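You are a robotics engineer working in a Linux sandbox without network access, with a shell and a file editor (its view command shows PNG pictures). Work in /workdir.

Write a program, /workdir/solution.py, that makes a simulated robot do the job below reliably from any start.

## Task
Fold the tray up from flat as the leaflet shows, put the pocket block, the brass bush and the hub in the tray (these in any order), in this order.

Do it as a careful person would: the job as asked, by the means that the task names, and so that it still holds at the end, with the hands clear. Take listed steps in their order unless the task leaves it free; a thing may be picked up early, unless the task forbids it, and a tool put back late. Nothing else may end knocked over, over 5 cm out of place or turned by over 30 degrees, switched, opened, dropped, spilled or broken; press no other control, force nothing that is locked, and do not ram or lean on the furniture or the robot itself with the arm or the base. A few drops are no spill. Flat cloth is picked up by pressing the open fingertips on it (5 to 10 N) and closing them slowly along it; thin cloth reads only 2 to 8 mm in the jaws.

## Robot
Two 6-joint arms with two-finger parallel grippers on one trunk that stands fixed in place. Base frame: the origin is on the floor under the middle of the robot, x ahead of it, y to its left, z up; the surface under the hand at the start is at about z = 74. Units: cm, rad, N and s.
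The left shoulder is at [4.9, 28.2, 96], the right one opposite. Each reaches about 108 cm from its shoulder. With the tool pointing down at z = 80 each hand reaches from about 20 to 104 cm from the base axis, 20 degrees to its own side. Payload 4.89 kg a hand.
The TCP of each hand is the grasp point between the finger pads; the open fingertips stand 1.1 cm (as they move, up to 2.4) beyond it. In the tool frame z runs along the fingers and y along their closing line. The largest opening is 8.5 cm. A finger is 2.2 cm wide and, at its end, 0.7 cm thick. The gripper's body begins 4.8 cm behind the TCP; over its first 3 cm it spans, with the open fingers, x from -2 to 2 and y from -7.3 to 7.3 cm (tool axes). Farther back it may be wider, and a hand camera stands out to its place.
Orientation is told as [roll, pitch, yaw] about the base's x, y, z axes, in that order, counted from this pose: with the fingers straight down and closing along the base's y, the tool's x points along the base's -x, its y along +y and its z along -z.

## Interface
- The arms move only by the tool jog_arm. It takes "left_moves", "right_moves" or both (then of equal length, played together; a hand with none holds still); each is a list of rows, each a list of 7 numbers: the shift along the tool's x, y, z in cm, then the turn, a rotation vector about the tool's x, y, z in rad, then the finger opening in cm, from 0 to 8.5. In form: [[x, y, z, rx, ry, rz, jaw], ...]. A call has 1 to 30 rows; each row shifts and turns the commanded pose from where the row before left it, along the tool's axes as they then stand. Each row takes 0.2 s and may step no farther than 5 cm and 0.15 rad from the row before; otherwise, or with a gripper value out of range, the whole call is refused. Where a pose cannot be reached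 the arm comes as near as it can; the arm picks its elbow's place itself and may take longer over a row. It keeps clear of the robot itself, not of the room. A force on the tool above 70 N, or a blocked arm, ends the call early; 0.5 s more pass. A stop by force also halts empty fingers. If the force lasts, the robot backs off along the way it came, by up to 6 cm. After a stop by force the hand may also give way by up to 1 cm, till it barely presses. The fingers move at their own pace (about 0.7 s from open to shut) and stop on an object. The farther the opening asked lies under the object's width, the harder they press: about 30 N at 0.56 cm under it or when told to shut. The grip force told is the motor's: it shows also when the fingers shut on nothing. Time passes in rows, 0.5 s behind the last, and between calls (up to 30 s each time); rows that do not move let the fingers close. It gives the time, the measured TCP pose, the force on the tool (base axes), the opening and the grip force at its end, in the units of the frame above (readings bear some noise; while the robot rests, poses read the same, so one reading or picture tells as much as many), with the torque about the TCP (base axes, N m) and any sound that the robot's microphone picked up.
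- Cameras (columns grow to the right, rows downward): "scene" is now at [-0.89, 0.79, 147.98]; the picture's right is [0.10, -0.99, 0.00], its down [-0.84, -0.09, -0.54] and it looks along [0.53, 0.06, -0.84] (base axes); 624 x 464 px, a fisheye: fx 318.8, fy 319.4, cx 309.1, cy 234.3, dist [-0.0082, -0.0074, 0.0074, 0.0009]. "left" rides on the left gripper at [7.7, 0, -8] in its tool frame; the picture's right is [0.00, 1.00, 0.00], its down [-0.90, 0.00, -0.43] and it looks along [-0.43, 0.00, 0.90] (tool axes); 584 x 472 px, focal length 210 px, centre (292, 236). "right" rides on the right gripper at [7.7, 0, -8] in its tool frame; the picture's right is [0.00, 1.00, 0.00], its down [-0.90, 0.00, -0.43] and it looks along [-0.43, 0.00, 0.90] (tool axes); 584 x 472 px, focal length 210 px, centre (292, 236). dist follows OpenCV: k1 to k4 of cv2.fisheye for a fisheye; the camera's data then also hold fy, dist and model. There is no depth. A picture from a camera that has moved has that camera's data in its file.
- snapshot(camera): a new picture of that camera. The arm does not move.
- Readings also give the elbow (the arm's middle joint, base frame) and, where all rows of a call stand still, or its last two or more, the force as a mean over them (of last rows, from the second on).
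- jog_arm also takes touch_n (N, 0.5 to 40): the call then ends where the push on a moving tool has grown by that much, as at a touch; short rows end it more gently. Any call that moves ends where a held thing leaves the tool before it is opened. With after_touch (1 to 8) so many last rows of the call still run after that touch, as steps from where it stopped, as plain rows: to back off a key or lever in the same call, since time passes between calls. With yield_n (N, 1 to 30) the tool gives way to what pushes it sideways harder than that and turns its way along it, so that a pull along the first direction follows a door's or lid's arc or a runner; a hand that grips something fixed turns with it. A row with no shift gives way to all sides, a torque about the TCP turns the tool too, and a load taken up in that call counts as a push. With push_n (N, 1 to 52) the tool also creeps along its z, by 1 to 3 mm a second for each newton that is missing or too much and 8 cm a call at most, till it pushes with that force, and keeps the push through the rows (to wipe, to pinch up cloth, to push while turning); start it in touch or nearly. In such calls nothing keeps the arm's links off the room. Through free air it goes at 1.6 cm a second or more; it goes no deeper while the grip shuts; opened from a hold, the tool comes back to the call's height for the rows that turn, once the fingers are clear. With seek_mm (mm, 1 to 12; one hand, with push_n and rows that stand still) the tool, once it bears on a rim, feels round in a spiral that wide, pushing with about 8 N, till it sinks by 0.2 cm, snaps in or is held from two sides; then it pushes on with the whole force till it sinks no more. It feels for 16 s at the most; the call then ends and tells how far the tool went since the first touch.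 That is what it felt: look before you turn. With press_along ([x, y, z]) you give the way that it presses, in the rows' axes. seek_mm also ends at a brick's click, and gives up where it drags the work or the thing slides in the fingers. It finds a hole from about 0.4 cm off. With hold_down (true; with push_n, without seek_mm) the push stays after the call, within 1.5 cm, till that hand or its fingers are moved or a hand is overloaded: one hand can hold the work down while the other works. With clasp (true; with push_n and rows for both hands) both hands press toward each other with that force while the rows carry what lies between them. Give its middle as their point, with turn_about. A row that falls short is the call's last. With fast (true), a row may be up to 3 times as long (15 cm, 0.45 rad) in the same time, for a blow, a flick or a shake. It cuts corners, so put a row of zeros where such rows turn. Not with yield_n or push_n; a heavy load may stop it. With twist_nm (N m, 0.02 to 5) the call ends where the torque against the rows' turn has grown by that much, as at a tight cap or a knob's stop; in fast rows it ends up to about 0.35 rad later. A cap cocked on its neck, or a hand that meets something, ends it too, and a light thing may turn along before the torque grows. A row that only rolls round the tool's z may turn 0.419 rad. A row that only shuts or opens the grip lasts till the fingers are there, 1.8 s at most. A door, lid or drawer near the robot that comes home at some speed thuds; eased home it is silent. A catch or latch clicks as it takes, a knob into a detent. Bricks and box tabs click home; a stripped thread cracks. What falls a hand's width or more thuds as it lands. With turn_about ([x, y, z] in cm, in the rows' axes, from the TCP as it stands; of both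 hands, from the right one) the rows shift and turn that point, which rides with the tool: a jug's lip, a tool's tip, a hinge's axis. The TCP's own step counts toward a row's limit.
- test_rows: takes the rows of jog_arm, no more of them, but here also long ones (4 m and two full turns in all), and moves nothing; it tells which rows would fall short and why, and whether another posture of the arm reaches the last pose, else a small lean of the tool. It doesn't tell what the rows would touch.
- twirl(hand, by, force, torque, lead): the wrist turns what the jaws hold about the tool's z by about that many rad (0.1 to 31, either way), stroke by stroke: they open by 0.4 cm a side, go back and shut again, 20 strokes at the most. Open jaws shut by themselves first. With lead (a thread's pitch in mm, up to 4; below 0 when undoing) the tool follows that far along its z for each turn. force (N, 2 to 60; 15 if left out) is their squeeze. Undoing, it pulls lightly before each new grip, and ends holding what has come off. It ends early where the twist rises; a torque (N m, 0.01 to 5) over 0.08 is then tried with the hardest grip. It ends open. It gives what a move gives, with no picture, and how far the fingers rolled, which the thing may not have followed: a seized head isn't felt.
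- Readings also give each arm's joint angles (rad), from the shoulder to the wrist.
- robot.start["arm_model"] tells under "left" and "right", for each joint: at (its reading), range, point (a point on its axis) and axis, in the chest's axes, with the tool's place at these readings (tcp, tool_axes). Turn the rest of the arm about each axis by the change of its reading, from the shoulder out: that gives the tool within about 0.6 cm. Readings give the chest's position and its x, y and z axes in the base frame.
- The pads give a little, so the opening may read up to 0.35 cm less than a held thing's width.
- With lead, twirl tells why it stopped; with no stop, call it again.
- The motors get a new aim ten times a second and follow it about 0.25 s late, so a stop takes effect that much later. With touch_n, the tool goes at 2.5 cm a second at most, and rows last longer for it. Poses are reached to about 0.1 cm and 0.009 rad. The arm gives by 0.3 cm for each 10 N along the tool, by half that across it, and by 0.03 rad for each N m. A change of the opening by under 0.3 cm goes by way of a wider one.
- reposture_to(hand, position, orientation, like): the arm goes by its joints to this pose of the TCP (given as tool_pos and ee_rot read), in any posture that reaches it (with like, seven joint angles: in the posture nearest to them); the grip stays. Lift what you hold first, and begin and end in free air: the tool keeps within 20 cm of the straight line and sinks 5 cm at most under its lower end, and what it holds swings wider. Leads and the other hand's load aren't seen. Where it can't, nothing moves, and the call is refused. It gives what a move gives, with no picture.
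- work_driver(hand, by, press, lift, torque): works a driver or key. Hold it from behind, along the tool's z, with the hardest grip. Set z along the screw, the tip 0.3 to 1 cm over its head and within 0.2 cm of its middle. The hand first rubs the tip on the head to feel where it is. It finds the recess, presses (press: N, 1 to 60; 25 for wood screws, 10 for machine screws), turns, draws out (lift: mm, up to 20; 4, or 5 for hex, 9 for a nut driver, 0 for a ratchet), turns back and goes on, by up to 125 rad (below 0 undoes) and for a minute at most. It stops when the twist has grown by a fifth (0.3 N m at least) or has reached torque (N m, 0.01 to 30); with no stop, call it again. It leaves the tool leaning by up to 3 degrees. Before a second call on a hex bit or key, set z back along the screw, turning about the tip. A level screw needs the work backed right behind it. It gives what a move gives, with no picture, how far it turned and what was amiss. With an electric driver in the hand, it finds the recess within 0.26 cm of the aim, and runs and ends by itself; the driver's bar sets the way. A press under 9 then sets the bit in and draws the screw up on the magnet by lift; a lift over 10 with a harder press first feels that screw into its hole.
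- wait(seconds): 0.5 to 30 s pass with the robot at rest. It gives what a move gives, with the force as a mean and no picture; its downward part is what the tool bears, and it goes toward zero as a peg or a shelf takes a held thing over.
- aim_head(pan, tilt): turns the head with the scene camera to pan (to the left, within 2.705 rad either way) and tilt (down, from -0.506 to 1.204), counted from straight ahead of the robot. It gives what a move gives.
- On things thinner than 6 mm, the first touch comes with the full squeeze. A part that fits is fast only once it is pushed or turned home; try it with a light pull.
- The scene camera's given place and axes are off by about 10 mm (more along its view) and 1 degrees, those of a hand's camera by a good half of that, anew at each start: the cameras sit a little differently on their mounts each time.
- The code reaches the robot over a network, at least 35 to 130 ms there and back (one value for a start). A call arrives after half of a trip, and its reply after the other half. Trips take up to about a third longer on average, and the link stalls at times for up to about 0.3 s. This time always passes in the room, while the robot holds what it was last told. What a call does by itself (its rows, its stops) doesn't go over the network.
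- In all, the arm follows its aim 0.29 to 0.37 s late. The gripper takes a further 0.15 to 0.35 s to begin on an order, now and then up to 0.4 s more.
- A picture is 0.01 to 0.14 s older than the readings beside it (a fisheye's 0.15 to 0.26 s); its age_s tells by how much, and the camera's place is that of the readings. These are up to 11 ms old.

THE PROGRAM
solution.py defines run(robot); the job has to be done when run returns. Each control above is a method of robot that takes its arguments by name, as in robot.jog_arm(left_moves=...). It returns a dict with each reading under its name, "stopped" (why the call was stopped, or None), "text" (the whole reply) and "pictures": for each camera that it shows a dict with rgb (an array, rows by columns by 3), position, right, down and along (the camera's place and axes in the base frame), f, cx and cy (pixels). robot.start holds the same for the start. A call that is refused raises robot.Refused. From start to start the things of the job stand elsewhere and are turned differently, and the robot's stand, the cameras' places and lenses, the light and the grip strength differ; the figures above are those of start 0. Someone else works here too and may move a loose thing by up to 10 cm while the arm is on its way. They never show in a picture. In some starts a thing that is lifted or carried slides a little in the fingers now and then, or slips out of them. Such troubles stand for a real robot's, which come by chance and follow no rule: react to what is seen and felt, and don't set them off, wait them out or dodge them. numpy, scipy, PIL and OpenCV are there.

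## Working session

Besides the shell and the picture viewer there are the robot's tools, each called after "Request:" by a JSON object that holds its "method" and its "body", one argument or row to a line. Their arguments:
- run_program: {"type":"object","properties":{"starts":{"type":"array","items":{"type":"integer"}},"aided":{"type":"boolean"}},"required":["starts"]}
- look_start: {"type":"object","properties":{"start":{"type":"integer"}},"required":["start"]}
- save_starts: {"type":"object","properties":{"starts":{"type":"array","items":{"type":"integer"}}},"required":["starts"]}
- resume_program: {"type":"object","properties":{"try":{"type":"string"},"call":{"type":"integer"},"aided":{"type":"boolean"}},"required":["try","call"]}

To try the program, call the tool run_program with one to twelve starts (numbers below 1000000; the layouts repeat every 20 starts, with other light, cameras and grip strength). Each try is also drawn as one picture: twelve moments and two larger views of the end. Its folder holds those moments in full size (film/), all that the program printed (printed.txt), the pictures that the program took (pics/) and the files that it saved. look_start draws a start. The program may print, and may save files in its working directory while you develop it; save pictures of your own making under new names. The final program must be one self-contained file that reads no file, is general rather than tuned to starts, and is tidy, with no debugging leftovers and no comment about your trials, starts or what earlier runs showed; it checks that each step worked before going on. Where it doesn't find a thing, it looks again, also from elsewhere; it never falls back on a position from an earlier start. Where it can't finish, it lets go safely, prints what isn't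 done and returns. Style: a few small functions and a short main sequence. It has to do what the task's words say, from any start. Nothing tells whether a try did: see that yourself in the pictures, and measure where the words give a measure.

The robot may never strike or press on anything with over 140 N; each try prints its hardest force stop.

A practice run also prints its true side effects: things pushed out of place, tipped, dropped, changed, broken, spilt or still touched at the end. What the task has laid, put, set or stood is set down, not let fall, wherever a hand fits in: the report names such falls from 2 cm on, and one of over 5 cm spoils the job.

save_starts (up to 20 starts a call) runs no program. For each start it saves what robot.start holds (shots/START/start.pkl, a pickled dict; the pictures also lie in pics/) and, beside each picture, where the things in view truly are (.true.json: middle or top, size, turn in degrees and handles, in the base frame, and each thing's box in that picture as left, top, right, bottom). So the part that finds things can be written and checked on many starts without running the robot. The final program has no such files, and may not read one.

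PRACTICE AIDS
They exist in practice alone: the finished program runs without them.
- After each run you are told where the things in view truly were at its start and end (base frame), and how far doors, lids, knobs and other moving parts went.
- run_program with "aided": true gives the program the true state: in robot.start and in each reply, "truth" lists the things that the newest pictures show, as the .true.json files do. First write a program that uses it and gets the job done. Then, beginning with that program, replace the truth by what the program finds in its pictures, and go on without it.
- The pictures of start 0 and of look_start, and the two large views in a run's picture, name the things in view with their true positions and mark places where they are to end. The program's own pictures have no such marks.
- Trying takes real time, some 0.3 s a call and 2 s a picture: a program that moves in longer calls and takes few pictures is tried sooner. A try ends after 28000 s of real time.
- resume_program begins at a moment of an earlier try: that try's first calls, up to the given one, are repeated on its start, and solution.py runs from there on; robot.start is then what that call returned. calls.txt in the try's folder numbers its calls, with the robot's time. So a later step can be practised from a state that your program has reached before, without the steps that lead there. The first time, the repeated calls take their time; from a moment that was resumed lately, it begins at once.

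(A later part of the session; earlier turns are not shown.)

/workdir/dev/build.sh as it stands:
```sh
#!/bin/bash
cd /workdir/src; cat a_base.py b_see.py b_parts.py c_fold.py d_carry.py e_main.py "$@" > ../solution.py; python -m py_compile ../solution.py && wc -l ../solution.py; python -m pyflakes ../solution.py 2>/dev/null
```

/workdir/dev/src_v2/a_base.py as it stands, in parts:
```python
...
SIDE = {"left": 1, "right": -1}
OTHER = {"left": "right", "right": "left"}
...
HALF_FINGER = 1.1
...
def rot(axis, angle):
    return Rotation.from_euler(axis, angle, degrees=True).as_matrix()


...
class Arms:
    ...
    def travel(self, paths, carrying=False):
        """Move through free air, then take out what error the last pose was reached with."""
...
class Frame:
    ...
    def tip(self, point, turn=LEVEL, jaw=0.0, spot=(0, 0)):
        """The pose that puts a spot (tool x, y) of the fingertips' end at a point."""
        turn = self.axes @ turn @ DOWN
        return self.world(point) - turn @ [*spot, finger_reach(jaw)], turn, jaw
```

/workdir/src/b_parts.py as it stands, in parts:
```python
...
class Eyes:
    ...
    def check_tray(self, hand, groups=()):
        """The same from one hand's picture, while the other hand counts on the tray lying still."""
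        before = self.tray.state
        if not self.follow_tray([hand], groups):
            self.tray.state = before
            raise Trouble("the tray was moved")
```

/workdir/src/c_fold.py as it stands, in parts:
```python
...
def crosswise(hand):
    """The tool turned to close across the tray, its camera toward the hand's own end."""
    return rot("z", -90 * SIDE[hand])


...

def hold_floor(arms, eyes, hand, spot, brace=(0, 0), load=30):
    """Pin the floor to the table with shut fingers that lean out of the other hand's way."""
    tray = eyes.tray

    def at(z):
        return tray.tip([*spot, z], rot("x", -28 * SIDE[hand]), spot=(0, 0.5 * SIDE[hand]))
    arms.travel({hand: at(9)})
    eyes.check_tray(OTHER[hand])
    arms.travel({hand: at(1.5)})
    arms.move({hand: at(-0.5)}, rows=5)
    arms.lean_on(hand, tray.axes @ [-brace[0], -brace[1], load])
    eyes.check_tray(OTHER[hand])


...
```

```bash
cd /workdir && grep -n "stow\|PART\|let_go" runs/041_start3/trace.txt | cut -c1-210 | sed -n 18,62p
```

```text
237:260 554s stow/carry/set_down |L c 0.19 4.37 1.26 t 0.19 4.37 1.26 F -0 -1 -0 w 6.47/0  
238:261 556s stow/carry/set_down |L c 0.19 4.37 12.26 t 0.39 4.57 12.36 F 1 -0 1 w 6.47/0  
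239:262 558s stow |L c 3.00 4.30 15.00 t 3.17 4.19 15.14 F 1 -1 -0 w 8.53/0  
240:263 PART pocket block True fits 0.96 64.2 -3.5 err 0.17 -0.03 yaw -1 z 75.4 tilt 0
241:264 561s stow/choose_hand |L c -25.01 28.52 22.00 t -24.95 28.64 21.78 F -0 -1 1 w 8.53/0  
242:265 565s stow/carry/pick_up/hover |R c 7.37 -32.80 13.46 t 7.37 -32.74 13.58 F 0 0 0 w 8.53/0  
243:266 PART hub True fits 0.94 56.1 -40.6 err -0.10 0.01 yaw -85 z 75.3 tilt 0
244:267 568s stow/carry/pick_up/hover |R c 7.55 -32.91 8.46 t 7.47 -33.08 8.41 F 1 -0 -0 w 8.53/0  
245:268 PART hub True fits 0.95 56.1 -40.5 err -0.12 0.06 yaw -4 z 75.3 tilt 0
246:269 570s stow/carry/pick_up |R c 7.51 -32.88 6.97 t 7.48 -32.87 6.91 F 0 -0 -0 w 5.15/0  
247:270 573s stow/carry/pick_up/lower |R c 7.48 -32.86 1.41 t 7.43 -32.82 1.42 F -1 -0 1 w 5.15/0  
248:271 576s stow/carry/pick_up |R c 7.48 -32.86 1.09 t 7.43 -32.82 1.09 F 1 0 0 w 0.02/25  
249:272 578s let_go/rise |R c 7.48 -32.86 12.00 t 7.74 -32.89 11.90 F 0 0 -1 w 0.02/26  
253:277 586s stow/choose_hand |L c -25.00 28.50 22.00 t -24.71 28.32 21.67 F -1 -1 1 w 8.54/0  
254:278 588s stow/carry/pick_up/hover |R c 12.04 -26.56 13.46 t 12.09 -26.46 13.25 F -0 0 0 w 8.53/0  
255:279 PART hub True fits 0.93 62.8 -36.8 err -0.14 -0.06 yaw -8 z 75.3 tilt 0
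256:280 590s stow/carry/pick_up/hover |R c 12.31 -26.78 8.46 t 12.14 -26.70 8.72 F 0 -0 -0 w 8.53/0  
257:281 PART hub True fits 0.94 62.8 -36.6 err -0.14 0.07 yaw -2 z 75.3 tilt 0
258:282 592s stow/carry/pick_up |R c 12.26 -26.66 6.97 t 12.14 -26.70 6.91 F 0 0 0 w 5.10/0  
259:283 594s stow/carry/pick_up/lower |R c 12.14 -26.70 1.41 t 12.26 -26.85 1.38 F 0 0 0 w 5.10/0  
260:284 597s stow/carry/pick_up |R c 12.14 -26.70 1.15 t 12.27 -26.83 1.15 F -0 0 0 w 3.03/43  
261:285 599s stow/carry/pick_up |R c 12.26 -26.66 8.71 t 12.23 -26.85 8.73 F 1 -0 -2 w 3.03/43  
262:286 602s stow/carry/berth |R c -2.20 -4.30 9.01 t -2.15 -4.27 9.08 F -0 0 -2 w 3.03/42  
263:287 SEE stow/carry/berth/follow_tray q 1.00 at 61.8 -7.3 -23.1 err -0.07 -0.02 w-=91/91 w+=91/89 e-+=87/90 e--=88/90 e+-=87/90 o+=91/90 t+=89/95 i+=90/84 o-=91/89 t-=90/91 i-=90/88
264:288 603s stow/carry/set_down |R c -2.20 -4.30 9.01 t -2.19 -4.42 8.99 F -0 -0 -2 w 3.03/43  
265:289 606s stow/carry/set_down/lower |R c -2.19 -4.42 3.29 t -2.25 -4.59 3.20 F 0 0 -2 w 3.03/42  
266:290 609s stow/carry/set_down/lower |R c -2.19 -4.42 0.69 t -2.07 -4.51 1.47 F 1 -0 -2 w 3.03/43 STOP stopped in row 11 (right hand): the force on the tool changed by as much as was asked; the commanded pose
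267:291 611s stow/carry/set_down |R c -2.07 -4.51 1.65 t -2.07 -4.51 1.66 F -1 -0 0 w 4.61/0  
268:292 613s stow/carry/set_down |R c -2.07 -4.51 12.65 t -2.24 -4.70 12.82 F -1 0 1 w 4.61/0  
269:293 615s stow |R c 3.00 -4.30 15.00 t 2.84 -4.46 15.12 F -0 1 0 w 8.53/0  
270:294 PART hub True fits 0.94 58.2 -10.7 err -0.11 0.01 yaw -25 z 75.6 tilt 0
271:295 616s stow/choose_hand |L c -24.99 28.49 22.00 t -24.98 28.53 22.09 F 0 -1 -0 w 8.54/0  
272:296 618s stow/carry/pick_up/hover |R c 4.23 -25.19 13.05 t 4.14 -25.07 13.19 F -0 -0 0 w 8.53/0  
273:297 PART brass bush True fits 0.93 56.0 -32.4 err -0.03 -0.04 yaw 37 z 75.6 tilt 0
274:298 620s stow/carry/pick_up/hover |R c 4.45 -25.41 8.05 t 4.50 -25.44 7.84 F -1 1 -0 w 8.53/0  
275:299 PART brass bush True fits 0.93 56.0 -32.4 err -0.04 -0.01 yaw 40 z 75.6 tilt 0
276:300 622s stow/carry/pick_up |R c 4.42 -25.39 6.58 t 4.47 -25.36 6.58 F -1 0 -1 w 5.23/0  
277:301 625s stow/carry/pick_up/lower |R c 4.47 -25.36 1.08 t 4.53 -25.55 0.97 F -1 -1 0 w 5.23/0  
278:302 627s stow/carry/pick_up |R c 4.47 -25.36 0.79 t 4.53 -25.54 0.70 F 1 0 0 w 2.88/43  
279:303 629s stow/carry/pick_up |R c 4.42 -25.39 8.29 t 4.29 -25.41 8.22 F 0 -0 -0 w 2.88/42  
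280:304 632s stow/carry/berth |R c 3.10 -4.30 8.59 t 3.06 -4.31 8.67 F -0 -0 -1 w 2.88/43  
281:305 SEE stow/carry/berth/follow_tray q 0.95 at 61.9 -7.3 -23.0 err -0.03 -0.02 w-=91/91 w+=90/89 e++=90/90 e--=88/90 e+-=87/90 o+=91/90 t+=89/95 i+=90/84 o-=91/89 t-=90/91 i-=90/88
282:306 633s stow/carry/set_down |R c 3.10 -4.30 8.59 t 3.18 -4.30 8.52 F -0 1 -1 w 2.88/43  
283:307 636s stow/carry/set_down/lower |R c 3.18 -4.30 2.82 t 3.30 -4.30 2.78 F -0 -1 -1 w 2.88/43  
284:308 639s stow/carry/set_down/lower |R c 3.18 -4.30 0.22 t 3.25 -4.29 1.00 F 0 -0 0 w 2.88/43 STOP stopped in row 11 (right hand): the force on the tool changed by as much as was asked; the commanded pose no
```

```bash
cd /workdir && python - <<'E'
p='src/c_fold.py'; s=open(p).read()
old=s[s.index('def hold_floor'):s.index('    arms.travel({hand: at(9)})\n    eyes.check_tray(OTHER[hand])\n    arms.travel({hand: at(1.5)})')]
new='''def hold_floor(arms, eyes, hand, spot, brace=(0, 0), load=30):
    """Pin the floor to the table with shut fingers that lean out of the other hand's way."""
    tray, s = eyes.tray, SIDE[hand]
    turn, corner = rot("x", -28 * s), (0, 0.5 * s)
    if tray.angle["outer", s] > 30:  # only the gripper's narrow side clears an end wall that stands
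        turn, corner, spot = rot("x", -10 * s) @ crosswise(hand), (HALF_FINGER, 0), (0, 5 * s)

    def at(z):
        return tray.tip([*spot, z], turn, spot=corner)
'''
s=s.replace(old,new); open(p,'w').write(s)
E
dev/build.sh z_log.py
```

```text
1241 ../solution.py
```

Request:
{"method": "run_program", "body": {
  "starts": [20,21,22,24,25,26],
  "aided": true
}}

```text
start 20: the program ran to its end; ended at 658 s after 312 calls; force stops 0; side effects: none; picture: runs/042_start20/film.png
truly, at the start (base frame, cm): tray middle [62.6, 6.7, 74.1], turned -107.0 degrees; pocket block middle [63.9, 34.2, 75.1], turned -90.0 degrees; tray inside top [63.0, 6.6, 74.3], turned -107.0 degrees; brass bush middle [76.1, -9.9, 75.6], turned 118.0 degrees; hub middle [62.8, -21.3, 75.3], turned 105.0 degrees; tray left front ear middle [58.3, 21.9, 74.1], turned to 0.0 degrees (shut 90.0, open 0.0); tray right back ear middle [66.9, -8.4, 74.1], turned to 0.0 degrees (shut 90.0, open 0.0); tray left inner wall middle [68.2, 25.0, 74.1], turned to 0.0 degrees (shut 90.0, open 0.0); tray left wall top middle [67.4, 22.3, 74.1], turned to 0.0 degrees (shut 90.0, open 0.0); tray right inner wall middle [57.0, -11.5, 74.1], turned to 0.0 degrees (shut 90.0, open 0.0); tray left outer wall middle [66.5, 19.6, 74.1], turned to 0.0 degrees (shut 90.0, open 0.0); tray right wall top middle [57.8, -8.8, 74.1], turned to 0.0 degrees (shut 90.0, open 0.0); tray front wall middle [54.3, 9.3, 74.1], turned to 0.0 degrees (shut 90.0, open 0.0); tray right outer wall middle [58.7, -6.1, 74.1], turned to 0.0 degrees (shut 90.0, open 0.0); sticky notes middle [100.0, -36.0, 74.5], turned -76.0 degrees; tray leaflet middle [95.3, -5.5, 87.3], turned -90.0 degrees
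truly, at the end (base frame, cm): tray middle [62.5, 6.4, 74.1], turned -109.0 degrees; pocket block middle [63.8, 10.6, 75.4], turned -19.0 degrees; tray inside top [62.9, 6.3, 74.3], turned -109.0 degrees; brass bush middle [64.4, 1.3, 75.9], turned 118.0 degrees; hub middle [59.1, 3.1, 75.6], turned 105.0 degrees; tray right wall top middle [59.2, -3.6, 79.2], turned to 92.1 degrees (shut 90.0, open 0.0); tray right outer wall middle [59.1, -3.9, 76.7], turned to 89.4 degrees (shut 90.0, open 0.0); tray left front ear middle [62.5, 17.5, 76.8], turned to 89.5 degrees (shut 90.0, open 0.0); tray right front ear middle [55.7, -2.4, 76.8], turned to 89.5 degrees (shut 90.0, open 0.0); tray right back ear middle [62.6, -4.7, 76.7], turned to 89.5 degrees (shut 90.0, open 0.0); tray right inner wall middle [59.3, -3.2, 76.7], turned to 87.1 degrees (shut 90.0, open 0.0); tray left wall top middle [65.9, 16.4, 79.2], turned to 89.6 degrees (shut 90.0, open 0.0); tray left outer wall middle [66.0, 16.7, 76.7], turned to 89.4 degrees (shut 90.0, open 0.0); tray left inner wall middle [65.8, 16.0, 76.7], turned to 89.6 degrees (shut 90.0, open 0.0); tray left back ear middle [69.3, 15.2, 76.7], turned to 89.5 degrees (shut 90.0, open 0.0); tray front wall middle [56.5, 8.4, 76.7], turned to 85.8 degrees (shut 90.0, open 0.0)
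truly, parts that move: tray left front ear turns from 90 (shut) to 0 (open) degrees: 0 at the start, 0 to 155.3 on the way, 89.5 at the end; tray right back ear turns from 90 (shut) to 0 (open) degrees: 0 at the start, 0 to 147.9 on the way, 89.5 at the end; tray left inner wall turns from 90 (shut) to 0 (open) degrees: 0 at the start, 0 to 105.9 on the way, 89.6 at the end; tray left wall top turns from 90 (shut) to 0 (open) degrees: 0 at the start, 0 to 99.4 on the way, 89.6 at the end; tray right inner wall turns from 90 (shut) to 0 (open) degrees: 0 at the start, 0 to 100.4 on the way, 87.1 at the end; tray left outer wall turns from 90 (shut) to 0 (open) degrees: 0 at the start, -0.1 to 90.5 on the way, 89.4 at the end; tray right wall top turns from 90 (shut) to 0 (open) degrees: 0 at the start, -0.2 to 98.6 on the way, 92.1 at the end; tray front wall turns from 90 (shut) to 0 (open) degrees: 0 at the start, 0 to 133.6 on the way, 85.8 at the end
The tray is folded and filled.

start 21: the program ran to its end; ended at 650 s after 314 calls; force stops 0; side effects: none; picture: runs/042_start21/film.png
truly, at the start (base frame, cm): tray middle [54.4, 12.5, 74.1], turned 65.0 degrees; pocket block middle [64.8, 43.0, 75.1], turned 46.0 degrees; tray inside top [54.0, 12.7, 74.3], turned 65.0 degrees; brass bush middle [46.6, -31.1, 75.6], turned 125.0 degrees; hub middle [72.8, -17.4, 75.3], turned -170.0 degrees; tray right outer wall middle [60.1, 24.7, 74.1], turned to 0.0 degrees (shut 90.0, open 0.0); tray right back ear middle [52.2, 28.1, 74.1], turned to 0.0 degrees (shut 90.0, open 0.0); tray right wall top middle [61.3, 27.3, 74.1], turned to 0.0 degrees (shut 90.0, open 0.0); tray right inner wall middle [62.5, 29.8, 74.1], turned to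 0.0 degrees (shut 90.0, open 0.0); tray right front ear middle [67.8, 20.8, 74.1], turned to 0.0 degrees (shut 90.0, open 0.0); tray back wall middle [46.5, 16.3, 74.1], turned to 0.0 degrees (shut 90.0, open 0.0); tray front wall middle [62.2, 8.8, 74.1], turned to 0.0 degrees (shut 90.0, open 0.0); tray left inner wall middle [46.2, -4.7, 74.1], turned to 0.0 degrees (shut 90.0, open 0.0); tray left front ear middle [56.5, -3.1, 74.1], turned to 0.0 degrees (shut 90.0, open 0.0); tray left wall top middle [47.4, -2.2, 74.1], turned to 0.0 degrees (shut 90.0, open 0.0); tray left outer wall middle [48.6, 0.4, 74.1], turned to 0.0 degrees (shut 90.0, open 0.0)
truly, at the end (base frame, cm): tray middle [54.9, 12.5, 74.1], turned 63.0 degrees; pocket block middle [57.0, 16.3, 75.4], turned -26.0 degrees; tray inside top [54.5, 12.7, 74.3], turned 63.0 degrees; brass bush middle [55.8, 7.1, 75.9], turned 125.0 degrees; hub middle [51.4, 9.5, 75.6], turned -162.0 degrees; tray left wall top middle [50.2, 3.1, 79.2], turned to 93.0 degrees (shut 90.0, open 0.0); tray left front ear middle [53.3, 1.5, 76.7], turned to 89.5 degrees (shut 90.0, open 0.0); tray right back ear middle [56.5, 23.5, 76.6], turned to 89.5 degrees (shut 90.0, open 0.0); tray left outer wall middle [50.0, 2.8, 76.7], turned to 89.4 degrees (shut 90.0, open 0.0); tray right wall top middle [59.6, 21.9, 79.2], turned to 89.8 degrees (shut 90.0, open 0.0); tray left inner wall middle [50.3, 3.4, 76.7], turned to 86.2 degrees (shut 90.0, open 0.0); tray right outer wall middle [59.8, 22.2, 76.7], turned to 89.4 degrees (shut 90.0, open 0.0); tray left back ear middle [47.0, 4.7, 76.6], turned to 89.5 degrees (shut 90.0, open 0.0); tray right inner wall middle [59.5, 21.5, 76.7], turned to 89.4 degrees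 (shut 90.0, open 0.0); tray right front ear middle [62.8, 20.3, 76.7], turned to 89.5 degrees (shut 90.0, open 0.0); tray back wall middle [49.4, 15.3, 76.7], turned to 88.6 degrees (shut 90.0, open 0.0)
truly, parts that move: tray right outer wall turns from 90 (shut) to 0 (open) degrees: 0 at the start, -0.1 to 90.6 on the way, 89.4 at the end; tray right back ear turns from 90 (shut) to 0 (open) degrees: 0 at the start, -1 to 154 on the way, 89.5 at the end; tray right wall top turns from 90 (shut) to 0 (open) degrees: 0 at the start, 0 to 98.3 on the way, 89.8 at the end; tray right inner wall turns from 90 (shut) to 0 (open) degrees: 0 at the start, 0 to 101.3 on the way, 89.4 at the end; tray right front ear turns from 90 (shut) to 0 (open) degrees: 0 at the start, -0.5 to 153.3 on the way, 89.5 at the end; tray back wall turns from 90 (shut) to 0 (open) degrees: 0 at the start, 0 to 134.7 on the way, 88.6 at the end; tray front wall turns from 90 (shut) to 0 (open) degrees: 0 at the start, 0 to 134.3 on the way, 87.7 at the end; tray left inner wall turns from 90 (shut) to 0 (open) degrees: 0 at the start, 0 to 107.5 on the way, 86.2 at the end
put the pocket block in the tray: stopped in row 6 (left hand): the held thing left the tool; the commanded pose is now the measured one
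The tray is folded and filled.

start 22: the program ran to its end; ended at 634 s after 295 calls; force stops 0; side effects: none; picture: runs/042_start22/film.png
truly, at the start (base frame, cm): tray middle [58.9, 5.1, 74.1], turned -115.0 degrees; pocket block middle [59.9, 41.1, 75.1], turned 36.0 degrees; tray inside top [59.3, 4.9, 74.3], turned -115.0 degrees; brass bush middle [66.8, -32.2, 75.6], turned 154.0 degrees; hub middle [67.7, -23.2, 75.3], turned 56.0 degrees; tray leaflet middle [88.2, -10.5, 87.3], turned -75.0 degrees; tray left front ear middle [56.7, 20.7, 74.1], turned to 0.0 degrees (shut 90.0, open 0.0); tray right back ear middle [61.1, -10.5, 74.1], turned to 0.0 degrees (shut 90.0, open 0.0); tray left inner wall middle [67.0, 22.4, 74.1], turned to 0.0 degrees (shut 90.0, open 0.0); tray left wall top middle [65.8, 19.9, 74.1], turned to 0.0 degrees (shut 90.0, open 0.0); tray left outer wall middle [64.6, 17.3, 74.1], turned to 0.0 degrees (shut 90.0, open 0.0); tray right inner wall middle [50.8, -12.2, 74.1], turned to 0.0 degrees (shut 90.0, open 0.0); tray right wall top middle [52.0, -9.6, 74.1], turned to 0.0 degrees (shut 90.0, open 0.0); tray right outer wall middle [53.2, -7.0, 74.1], turned to 0.0 degrees (shut 90.0, open 0.0); tray left back ear middle [72.3, 13.4, 74.1], turned to 0.0 degrees (shut 90.0, open 0.0); tray front wall middle [51.0, 8.8, 74.1], turned to 0.0 degrees (shut 90.0, open 0.0)
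truly, at the end (base frame, cm): tray middle [58.6, 5.0, 74.1], turned -115.0 degrees; pocket block middle [60.5, 9.0, 75.4], turned -25.0 degrees; tray inside top [59.0, 4.8, 74.3], turned -115.0 degrees; brass bush middle [59.5, -0.2, 75.9], turned 154.0 degrees; hub middle [55.2, 2.1, 75.6], turned 56.0 degrees; tray right wall top middle [54.1, -4.5, 79.2], turned to 91.2 degrees (shut 90.0, open 0.0); tray right outer wall middle [54.0, -4.8, 76.7], turned to 89.4 degrees (shut 90.0, open 0.0); tray left front ear middle [59.9, 16.0, 76.7], turned to 89.5 degrees (shut 90.0, open 0.0); tray right inner wall middle [54.3, -4.2, 76.7], turned to 88.0 degrees (shut 90.0, open 0.0); tray left wall top middle [63.1, 14.5, 79.3], turned to 88.9 degrees (shut 90.0, open 0.0); tray right front ear middle [50.9, -3.0, 76.7], turned to 89.5 degrees (shut 90.0, open 0.0); tray left outer wall middle [63.2, 14.8, 76.7], turned to 89.4 degrees (shut 90.0, open 0.0); tray left inner wall middle [62.9, 14.2, 76.7], turned to 90.3 degrees (shut 90.0, open 0.0); tray left back ear middle [66.3, 13.0, 76.7], turned to 89.5 degrees (shut 90.0, open 0.0); tray front wall middle [52.9, 7.7, 76.7], turned to 87.2 degrees (shut 90.0, open 0.0); tray back wall middle [64.2, 2.3, 76.7], turned to 88.1 degrees (shut 90.0, open 0.0)
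truly, parts that move: tray left front ear turns from 90 (shut) to 0 (open) degrees: 0 at the start, -2.3 to 147.2 on the way, 89.5 at the end; tray right back ear turns from 90 (shut) to 0 (open) degrees: 0 at the start, -0.3 to 153.3 on the way, 89.5 at the end; tray left inner wall turns from 90 (shut) to 0 (open) degrees: 0 at the start, 0 to 108.1 on the way, 90.3 at the end; tray left wall top turns from 90 (shut) to 0 (open) degrees: 0 at the start, -0.1 to 98.6 on the way, 88.9 at the end; tray left outer wall turns from 90 (shut) to 0 (open) degrees: 0 at the start, -0.1 to 90.5 on the way, 89.4 at the end; tray right inner wall turns from 90 (shut) to 0 (open) degrees: 0 at the start, 0 to 108.3 on the way, 88 at the end; tray right wall top turns from 90 (shut) to 0 (open) degrees: 0 at the start, 0 to 99.1 on the way, 91.2 at the end; tray right outer wall turns from 90 (shut) to 0 (open) degrees: 0 at the start, -0.1 to 90.6 on the way, 89.4 at the end
The tray is folded and filled.

start 24: the program ran to its end; ended at 639 s after 296 calls; force stops 0; side effects: none; picture: runs/042_start24/film.png
truly, at the start (base frame, cm): tray middle [58.2, -3.8, 74.1], turned -88.0 degrees; pocket block middle [58.0, 29.7, 75.1], turned -92.0 degrees; tray inside top [58.6, -3.7, 74.3], turned -88.0 degrees; brass bush middle [41.8, -29.3, 75.6], turned 44.0 degrees; hub middle [53.8, -32.4, 75.3], turned -133.0 degrees; tray right inner wall middle [59.0, -22.9, 74.1], turned to 0.0 degrees (shut 90.0, open 0.0); tray right wall top middle [58.9, -20.0, 74.1], turned to 0.0 degrees (shut 90.0, open 0.0); tray right front ear middle [50.2, -17.3, 74.1], turned to 0.0 degrees (shut 90.0, open 0.0); tray right outer wall middle [58.8, -17.1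, 74.1], turned to 0.0 degrees (shut 90.0, open 0.0); tray left back ear middle [66.2, 9.8, 74.1], turned to 0.0 degrees (shut 90.0, open 0.0); tray left inner wall middle [57.4, 15.3, 74.1], turned to 0.0 degrees (shut 90.0, open 0.0); tray left wall top middle [57.5, 12.5, 74.1], turned to 0.0 degrees (shut 90.0, open 0.0); tray left outer wall middle [57.7, 9.6, 74.1], turned to 0.0 degrees (shut 90.0, open 0.0); tray right back ear middle [67.3, -16.6, 74.1], turned to 0.0 degrees (shut 90.0, open 0.0); stapler arm middle [94.5, 32.9, 78.1], turned to -0.0 degrees (shut 0.0, open 9.0); stapler middle [94.5, 33.0, 75.6], turned -96.0 degrees
truly, at the end (base frame, cm): tray middle [57.8, -3.9, 74.1], turned -87.0 degrees; pocket block middle [57.7, 0.6, 75.4], turned -177.0 degrees; tray inside top [58.2, -3.8, 74.3], turned -87.0 degrees; brass bush middle [61.0, -8.2, 75.9], turned 45.0 degrees; hub middle [56.0, -8.2, 75.6], turned -133.0 degrees; tray left wall top middle [57.4, 6.7, 79.2], turned to 89.1 degrees (shut 90.0, open 0.0); tray right wall top middle [58.3, -14.4, 79.2], turned to 90.4 degrees (shut 90.0, open 0.0); tray right front ear middle [54.8, -14.5, 76.7], turned to 89.5 degrees (shut 90.0, open 0.0); tray left front ear middle [53.8, 6.5, 76.7], turned to 89.5 degrees (shut 90.0, open 0.0); tray left outer wall middle [57.4, 7.0, 76.7], turned to 89.4 degrees (shut 90.0, open 0.0); tray right outer wall middle [58.3, -14.7, 76.7], turned to 89.4 degrees (shut 90.0, open 0.0); tray left inner wall middle [57.4, 6.3, 76.7], turned to 90.1 degrees (shut 90.0, open 0.0); tray right inner wall middle [58.3, -14.0, 76.7], turned to 88.8 degrees (shut 90.0, open 0.0); tray left back ear middle [60.9, 6.8, 76.7], turned to 89.5 degrees (shut 90.0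, open 0.0); tray front wall middle [51.6, -4.1, 76.7], turned to 87.7 degrees (shut 90.0, open 0.0); duct tape middle [79.0, 53.0, 76.4], turned -90.0 degrees
truly, parts that move: tray right inner wall turns from 90 (shut) to 0 (open) degrees: 0 at the start, 0 to 109.7 on the way, 88.8 at the end; tray right wall top turns from 90 (shut) to 0 (open) degrees: 0 at the start, 0 to 99.5 on the way, 90.4 at the end; tray right front ear turns from 90 (shut) to 0 (open) degrees: 0 at the start, 0 to 150.4 on the way, 89.5 at the end; tray right outer wall turns from 90 (shut) to 0 (open) degrees: 0 at the start, -0.1 to 90.5 on the way, 89.4 at the end; tray left back ear turns from 90 (shut) to 0 (open) degrees: 0 at the start, -2 to 151 on the way, 89.5 at the end; tray left inner wall turns from 90 (shut) to 0 (open) degrees: 0 at the start, 0 to 101.6 on the way, 90.1 at the end; tray left wall top turns from 90 (shut) to 0 (open) degrees: 0 at the start, -0.7 to 98.3 on the way, 89.1 at the end; tray left outer wall turns from 90 (shut) to 0 (open) degrees: 0 at the start, -0.1 to 90.6 on the way, 89.4 at the end
The tray is folded and filled.

start 25: the program ran to its end; ended at 620 s after 297 calls; force stops 0; side effects: none; picture: runs/042_start25/film.png
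truly, at the start (base frame, cm): tray middle [66.0, -9.9, 74.1], turned -123.0 degrees; pocket block middle [83.4, 14.9, 75.1], turned 101.0 degrees; tray inside top [66.4, -10.1, 74.3], turned -123.0 degrees; brass bush middle [61.9, -41.4, 75.6], turned -86.0 degrees; hub middle [70.4, -34.2, 75.3], turned 157.0 degrees; tray right back ear middle [66.0, -25.6, 74.1], turned to 0.0 degrees (shut 90.0, open 0.0); tray right inner wall middle [55.6, -25.9, 74.1], turned to 0.0 degrees (shut 90.0, open 0.0); tray right wall top middle [57.2, -23.5, 74.1], turned to 0.0 degrees (shut 90.0, open 0.0); tray right outer wall middle [58.7, -21.1, 74.1], turned to 0.0 degrees (shut 90.0, open 0.0); tray leaflet middle [92.6, -22.1, 87.3], turned -99.0 degrees; tray left front ear middle [66.1, 5.9, 74.1], turned to 0.0 degrees (shut 90.0, open 0.0); tray back wall middle [73.3, -14.6, 74.1], turned to 0.0 degrees (shut 90.0, open 0.0); tray front wall middle [58.7, -5.1, 74.1], turned to 0.0 degrees (shut 90.0, open 0.0); tray right front ear middle [51.7, -16.3, 74.1], turned to 0.0 degrees (shut 90.0, open 0.0); tray left outer wall middle [73.4, 1.3, 74.1], turned to 0.0 degrees (shut 90.0, open 0.0); tray left wall top middle [74.9, 3.8, 74.1], turned to 0.0 degrees (shut 90.0, open 0.0)
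truly, at the end (base frame, cm): tray middle [65.6, -10.2, 74.1], turned -124.0 degrees; pocket block middle [67.9, -6.6, 75.4], turned 146.0 degrees; tray inside top [66.0, -10.4, 74.3], turned -124.0 degrees; brass bush middle [65.7, -15.6, 75.9], turned -86.0 degrees; hub middle [61.4, -12.7, 75.6], turned 157.0 degrees; tray right wall top middle [59.7, -18.9, 79.2], turned to 90.6 degrees (shut 90.0, open 0.0); tray right outer wall middle [59.5, -19.2, 76.7], turned to 89.4 degrees (shut 90.0, open 0.0); tray right inner wall middle [59.9, -18.6, 76.7], turned to 88.6 degrees (shut 90.0, open 0.0); tray right front ear middle [56.8, -16.9, 76.6], turned to 89.5 degrees (shut 90.0, open 0.0); tray left front ear middle [68.7, 0.4, 76.6], turned to 89.5 degrees (shut 90.0, open 0.0); tray left wall top middle [71.5, -1.5, 79.2], turned to 90.0 degrees (shut 90.0, open 0.0); tray front wall middle [60.5, -6.7, 76.7], turned to 89.0 degrees (shut 90.0, open 0.0); tray left outer wall middle [71.7, -1.2, 76.7], turned to 89.4 degrees (shut 90.0, open 0.0); tray left inner wall middle [71.3, -1.8, 76.7], turned to 89.2 degrees (shut 90.0, open 0.0); tray left back ear middle [74.4, -3.5, 76.6], turned to 89.5 degrees (shut 90.0, open 0.0); tray back wall middle [70.7, -13.7, 76.7], turned to 89.9 degrees (shut 90.0, open 0.0)
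truly, parts that move: tray right back ear turns from 90 (shut) to 0 (open) degrees: 0 at the start, -2.9 to 150.2 on the way, 89.5 at the end; tray right inner wall turns from 90 (shut) to 0 (open) degrees: 0 at the start, 0 to 108.3 on the way, 88.6 at the end; tray right wall top turns from 90 (shut) to 0 (open) degrees: 0 at the start, 0 to 99.5 on the way, 90.6 at the end; tray right outer wall turns from 90 (shut) to 0 (open) degrees: 0 at the start, 0 to 90.6 on the way, 89.4 at the end; tray left front ear turns from 90 (shut) to 0 (open) degrees: 0 at the start, 0 to 152.9 on the way, 89.5 at the end; tray back wall turns from 90 (shut) to 0 (open) degrees: 0 at the start, 0 to 135.8 on the way, 89.9 at the end; tray front wall turns from 90 (shut) to 0 (open) degrees: 0 at the start, 0 to 133.1 on the way, 89 at the end; tray right front ear turns from 90 (shut) to 0 (open) degrees: 0 at the start, 0 to 148.9 on the way, 89.5 at the end
The tray is folded and filled.

start 26: the program ran to its end; ended at 693 s after 306 calls; force stops 0; side effects: none; picture: runs/042_start26/film.png
truly, at the start (base frame, cm): tray middle [50.4, 0.0, 74.1], turned 93.0 degrees; pocket block middle [49.6, 51.3, 75.1], turned -44.0 degrees; tray inside top [50.0, 0.0, 74.3], turned 93.0 degrees; brass bush middle [61.7, -29.1, 75.6], turned -80.0 degrees; hub middle [80.9, -21.8, 75.3], turned 52.0 degrees; tray leaflet middle [88.9, 9.5, 87.3], turned -79.0 degrees; tray right front ear middle [58.3, 13.6, 74.1], turned to 0.0 degrees (shut 90.0, open 0.0); tray left inner wall middle [51.3, -19.1, 74.1], turned to 0.0 degrees (shut 90.0, open 0.0); tray left wall top middle [51.2, -16.3, 74.1], turned to 0.0 degrees (shut 90.0, open 0.0); tray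 right inner wall middle [49.4, 19.1, 74.1], turned to 0.0 degrees (shut 90.0, open 0.0); tray left front ear middle [59.6, -12.7, 74.1], turned to 0.0 degrees (shut 90.0, open 0.0); tray left outer wall middle [51.0, -13.4, 74.1], turned to 0.0 degrees (shut 90.0, open 0.0); tray right wall top middle [49.6, 16.3, 74.1], turned to 0.0 degrees (shut 90.0, open 0.0); tray right outer wall middle [49.7, 13.4, 74.1], turned to 0.0 degrees (shut 90.0, open 0.0); tray left back ear middle [42.4, -13.6, 74.1], turned to 0.0 degrees (shut 90.0, open 0.0); stapler arm middle [99.5, 42.9, 78.1], turned to -0.0 degrees (shut 0.0, open 9.0)
truly, at the end (base frame, cm): tray middle [50.5, 0.2, 74.1], turned 93.0 degrees; pocket block middle [50.6, 5.1, 75.4], turned 2.0 degrees; tray inside top [50.1, 0.2, 74.3], turned 93.0 degrees; brass bush middle [53.9, -4.3, 75.9], turned -79.0 degrees; hub middle [48.6, -4.3, 75.6], turned 48.0 degrees; tray right wall top middle [50.0, 10.7, 79.3], turned to 88.3 degrees (shut 90.0, open 0.0); tray left wall top middle [51.0, -10.3, 79.2], turned to 92.5 degrees (shut 90.0, open 0.0); tray right outer wall middle [50.0, 11.0, 76.7], turned to 89.4 degrees (shut 90.0, open 0.0); tray left outer wall middle [51.0, -10.7, 76.7], turned to 89.4 degrees (shut 90.0, open 0.0); tray left back ear middle [47.4, -10.5, 76.7], turned to 89.5 degrees (shut 90.0, open 0.0); tray right inner wall middle [50.0, 10.3, 76.8], turned to 90.9 degrees (shut 90.0, open 0.0); tray left inner wall middle [51.0, -10.0, 76.7], turned to 86.7 degrees (shut 90.0, open 0.0); tray right back ear middle [46.5, 10.5, 76.7], turned to 89.5 degrees (shut 90.0, open 0.0); tray back wall middle [44.2, -0.1, 76.7], turned to 87.3 degrees (shut 90.0, open 0.0); tray front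 wall middle [56.6, 0.5, 76.7], turned to 91.2 degrees (shut 90.0, open 0.0)
truly, parts that move: tray right front ear turns from 90 (shut) to 0 (open) degrees: 0 at the start, 0 to 149.5 on the way, 89.5 at the end; tray left inner wall turns from 90 (shut) to 0 (open) degrees: 0 at the start, 0 to 109.3 on the way, 86.7 at the end; tray left wall top turns from 90 (shut) to 0 (open) degrees: 0 at the start, 0 to 99.4 on the way, 92.5 at the end; tray right inner wall turns from 90 (shut) to 0 (open) degrees: 0 at the start, 0 to 108.9 on the way, 90.9 at the end; tray left front ear turns from 90 (shut) to 0 (open) degrees: 0 at the start, 0 to 152.7 on the way, 89.5 at the end; tray left outer wall turns from 90 (shut) to 0 (open) degrees: 0 at the start, -0.2 to 90.6 on the way, 89.4 at the end; tray right wall top turns from 90 (shut) to 0 (open) degrees: 0 at the start, 0 to 98.2 on the way, 88.3 at the end; tray right outer wall turns from 90 (shut) to 0 (open) degrees: 0 at the start, -0.2 to 90.5 on the way, 89.4 at the end
The tray is folded and filled.
```

```bash
cd /workdir; grep -n "stow\|PART\|let_go" runs/042_start21/trace.txt | cut -c1-250 | sed -n 1,32p; for s in 20 21 22 24 25 26; do grep "lean_on" runs/042_start$s/trace.txt | awk 'NR%2==0' | tail -2| cut -c1-130; done
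```

```text
1:  2 PART pocket block True fits 0.87 64.0 44.2 err -0.76 1.18 yaw -5 z 75.1 tilt 0
227:246 529s stow/choose_hand |R c 11.98 -34.30 22.00 t 12.10 -34.16 21.92 F 0 -0 -1 w 8.53/0  
228:247 532s stow/carry/pick_up/hover |L c -4.87 31.57 12.53 t -4.88 31.64 12.69 F -0 -0 0 w 8.47/0  
229:248 PART pocket block True fits 0.97 64.8 42.9 err 0.03 -0.06 yaw -0 z 75.1 tilt 0
230:249 534s stow/carry/pick_up/hover |L c -5.01 31.68 7.53 t -4.99 31.87 7.33 F -0 -0 -0 w 8.47/0  
231:250 PART pocket block True fits 0.95 64.8 43.0 err -0.02 -0.04 yaw 0 z 75.1 tilt 0
232:251 535s stow/carry/pick_up |L c -5.06 31.68 6.50 t -5.06 31.62 6.53 F 1 -0 -1 w 7.02/0  
233:252 538s stow/carry/pick_up/lower |L c -5.06 31.62 1.03 t -5.18 31.54 1.08 F -1 -0 0 w 7.02/0  
234:253 540s stow/carry/pick_up |L c -5.06 31.62 0.54 t -5.19 31.54 0.62 F 1 -0 0 w 4.83/41  
235:254 543s stow/carry/pick_up |L c -5.06 31.68 7.74 t -5.12 31.46 7.91 F -0 1 -0 w 0.01/29 STOP stopped in row 6 (left hand): the held thing left the tool; the commanded pose is now the measured one 
236:255 544s let_go/rise |L c -5.12 31.46 12.00 t -5.15 31.44 11.93 F 0 0 -1 w 0.01/30  
240:260 552s stow/choose_hand |R c 12.00 -34.29 22.00 t 11.95 -34.17 22.01 F 0 1 -0 w 8.52/0  
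241:261 555s stow/carry/pick_up/hover |L c -4.85 31.60 12.54 t -4.81 31.50 12.62 F -0 -1 0 w 8.54/0  
242:262 PART pocket block True fits 0.95 64.8 43.0 err 0.02 -0.01 yaw 0 z 75.1 tilt 0
243:263 556s stow/carry/pick_up/hover |L c -4.99 31.69 7.54 t -4.98 31.80 7.54 F -0 -0 1 w 8.54/0  
244:264 PART pocket block True fits 0.95 64.8 43.0 err -0.02 -0.01 yaw -0 z 75.1 tilt 0
245:265 558s stow/carry/pick_up |L c -5.03 31.68 6.49 t -5.01 31.67 6.60 F -1 -0 -0 w 7.00/0  
246:266 560s stow/carry/pick_up/lower |L c -5.01 31.67 1.10 t -5.06 31.73 0.92 F -0 0 0 w 7.00/0  
247:267 563s stow/carry/pick_up |L c -5.01 31.67 0.60 t -5.04 31.74 0.44 F 0 0 -0 w 4.76/42  
248:268 565s stow/carry/pick_up |L c -5.03 31.68 7.99 t -4.95 31.65 7.84 F 0 -0 -2 w 4.76/42  
249:269 568s stow/carry/berth |L c -0.00 4.30 8.29 t -0.00 4.22 8.11 F -1 -1 -2 w 4.76/42  
250:270 SEE stow/carry/berth/follow_tray q 0.98 at 55.0 12.5 -26.9 err 0.10 -0.01 w+=89/88 w-=89/89 e+-=87/90 e++=90/90 e-+=86/90 o-=91/89 t-=90/93 i-=90/86 o+=91/89 t+=90/90 i+=90/89
251:271 570s stow/carry/set_down |L c 0.00 4.30 8.29 t 0.04 4.38 8.38 F -1 0 -2 w 4.76/41  
252:272 573s stow/carry/set_down/lower |L c 0.03 4.38 2.68 t 0.07 4.37 2.70 F 0 1 -0 w 4.76/42  
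253:273 576s stow/carry/set_down/lower |L c 0.03 4.38 0.08 t 0.05 4.34 0.74 F -0 1 -1 w 4.76/41 STOP stopped in row 12 (left hand): the force on the tool changed by as much as was asked; the commanded pose now l 
254:274 578s stow/carry/set_down |L c 0.05 4.34 1.07 t 0.05 4.34 1.08 F -0 -0 -0 w 6.35/0  
255:275 580s stow/carry/set_down |L c 0.05 4.34 12.07 t -0.03 4.33 12.07 F 0 -1 0 w 6.35/0  
256:276 582s stow |L c 3.00 4.30 15.00 t 3.14 4.25 14.95 F 0 1 0 w 8.54/0  
257:277 PART pocket block True fits 0.96 0.42 57.2 16.3 err 0.16 0.02 yaw -1 z 75.4 tilt 0
258:278 585s stow/choose_hand |L c -20.77 29.83 22.00 t -20.80 30.22 22.01 F -0 1 -0 w 8.54/0  
259:279 588s stow/carry/pick_up/hover |R c 29.24 -18.69 13.46 t 29.23 -18.68 13.67 F -0 0 -0 w 8.52/0  
260:280 PART hub True fits 0.95 72.7 -17.4 err -0.12 0.03 yaw -48 z 75.3 tilt 0
193 419s lock_end/raise_end/hold_floor/lean_on |L c -0.21 3.79 -1.01 t 0.13 3.94 0.39 F -3 2 30 w 0.02/18  
215 473s lock_end/hold_floor/lean_on |L c -0.32 3.59 -0.68 t 0.07 3.86 0.39 F -5 2 29 w 0.02/18  
181 390s lock_end/raise_end/hold_floor/lean_on |L c -0.13 3.71 -0.87 t 0.00 4.01 0.39 F -2 3 29 w 0.00/32  
203 444s lock_end/hold_floor/lean_on |L c -0.26 3.71 -0.68 t 0.02 4.00 0.40 F -2 4 29 w 0.00/32  
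179 394s lock_end/raise_end/hold_floor/lean_on |L c -0.18 3.73 -0.86 t 0.07 3.88 0.38 F -1 4 29 w 0.00/23  
201 449s lock_end/hold_floor/lean_on |L c -0.24 3.62 -1.03 t 0.09 3.84 0.41 F -3 1 29 w 0.00/23  
180 397s lock_end/raise_end/hold_floor/lean_on |L c -0.20 3.82 -0.95 t -0.04 3.86 0.40 F -3 5 28 w 0.00/26  
202 451s lock_end/hold_floor/lean_on |L c -0.24 3.83 -0.87 t 0.07 3.86 0.42 F -1 3 28 w 0.00/26  
180 392s lock_end/raise_end/hold_floor/lean_on |L c -0.28 3.72 -1.18 t -0.10 3.80 0.39 F -3 3 29 w 0.01/16  
202 443s lock_end/hold_floor/lean_on |L c -0.23 3.80 -1.20 t 0.05 3.94 0.39 F -4 3 29 w 0.01/16  
189 439s lock_end/raise_end/hold_floor/lean_on |L c -0.31 3.87 -0.68 t 0.09 3.91 0.39 F -1 5 32 w 0.01/16  
211 494s lock_end/hold_floor/lean_on |L c -0.11 3.81 -0.77 t 0.04 3.90 0.42 F -2 2 29 w 0.01/16  
```

View /workdir/runs/042_start21/film.png

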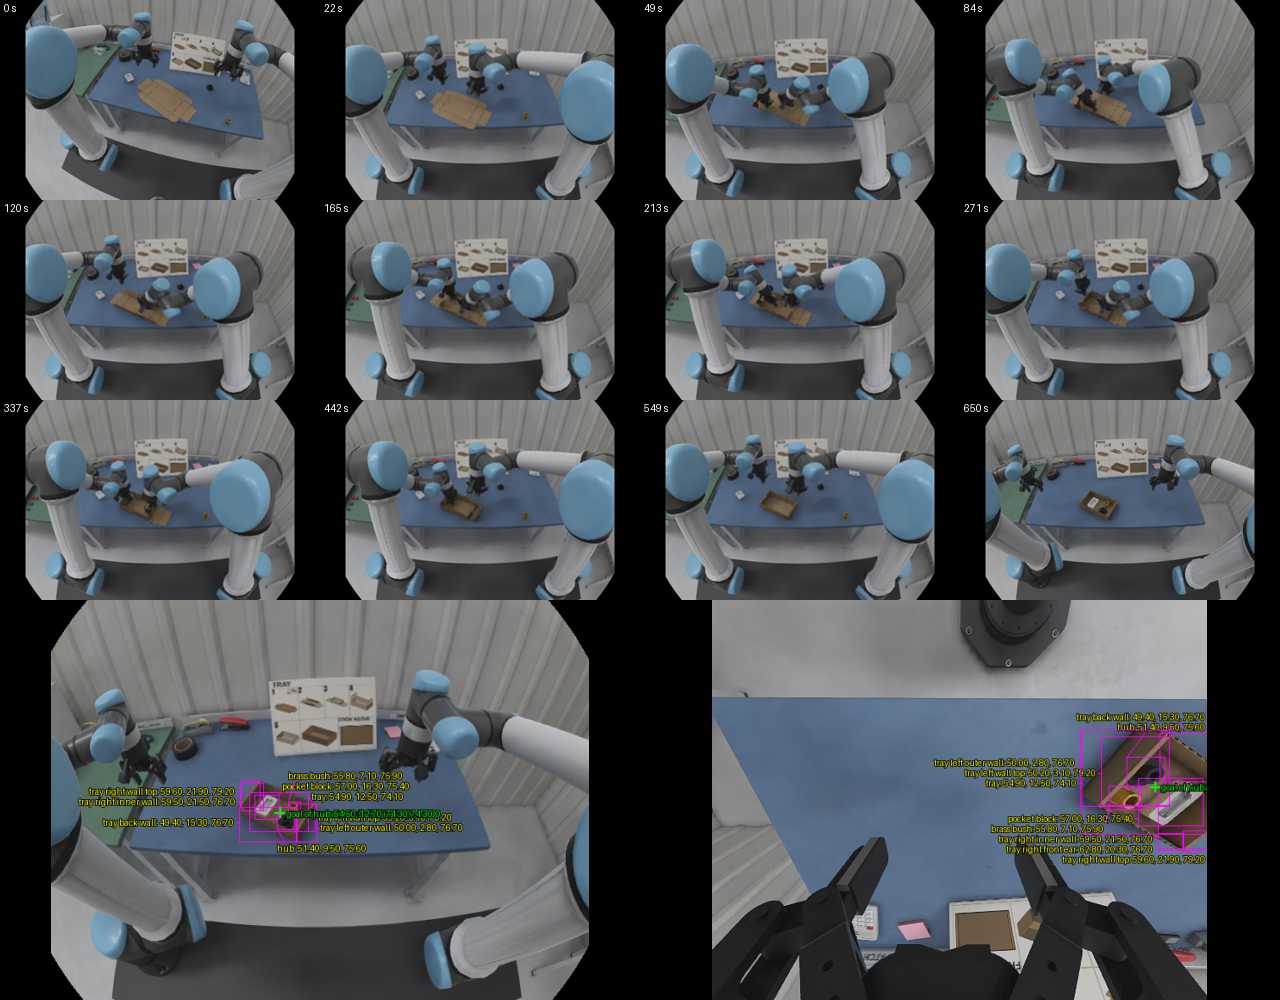

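```bash
cd /workdir && ls mine | head -60; ls pics | head
```

```text
a.png
all_scene.png
m.png
s0.png
```

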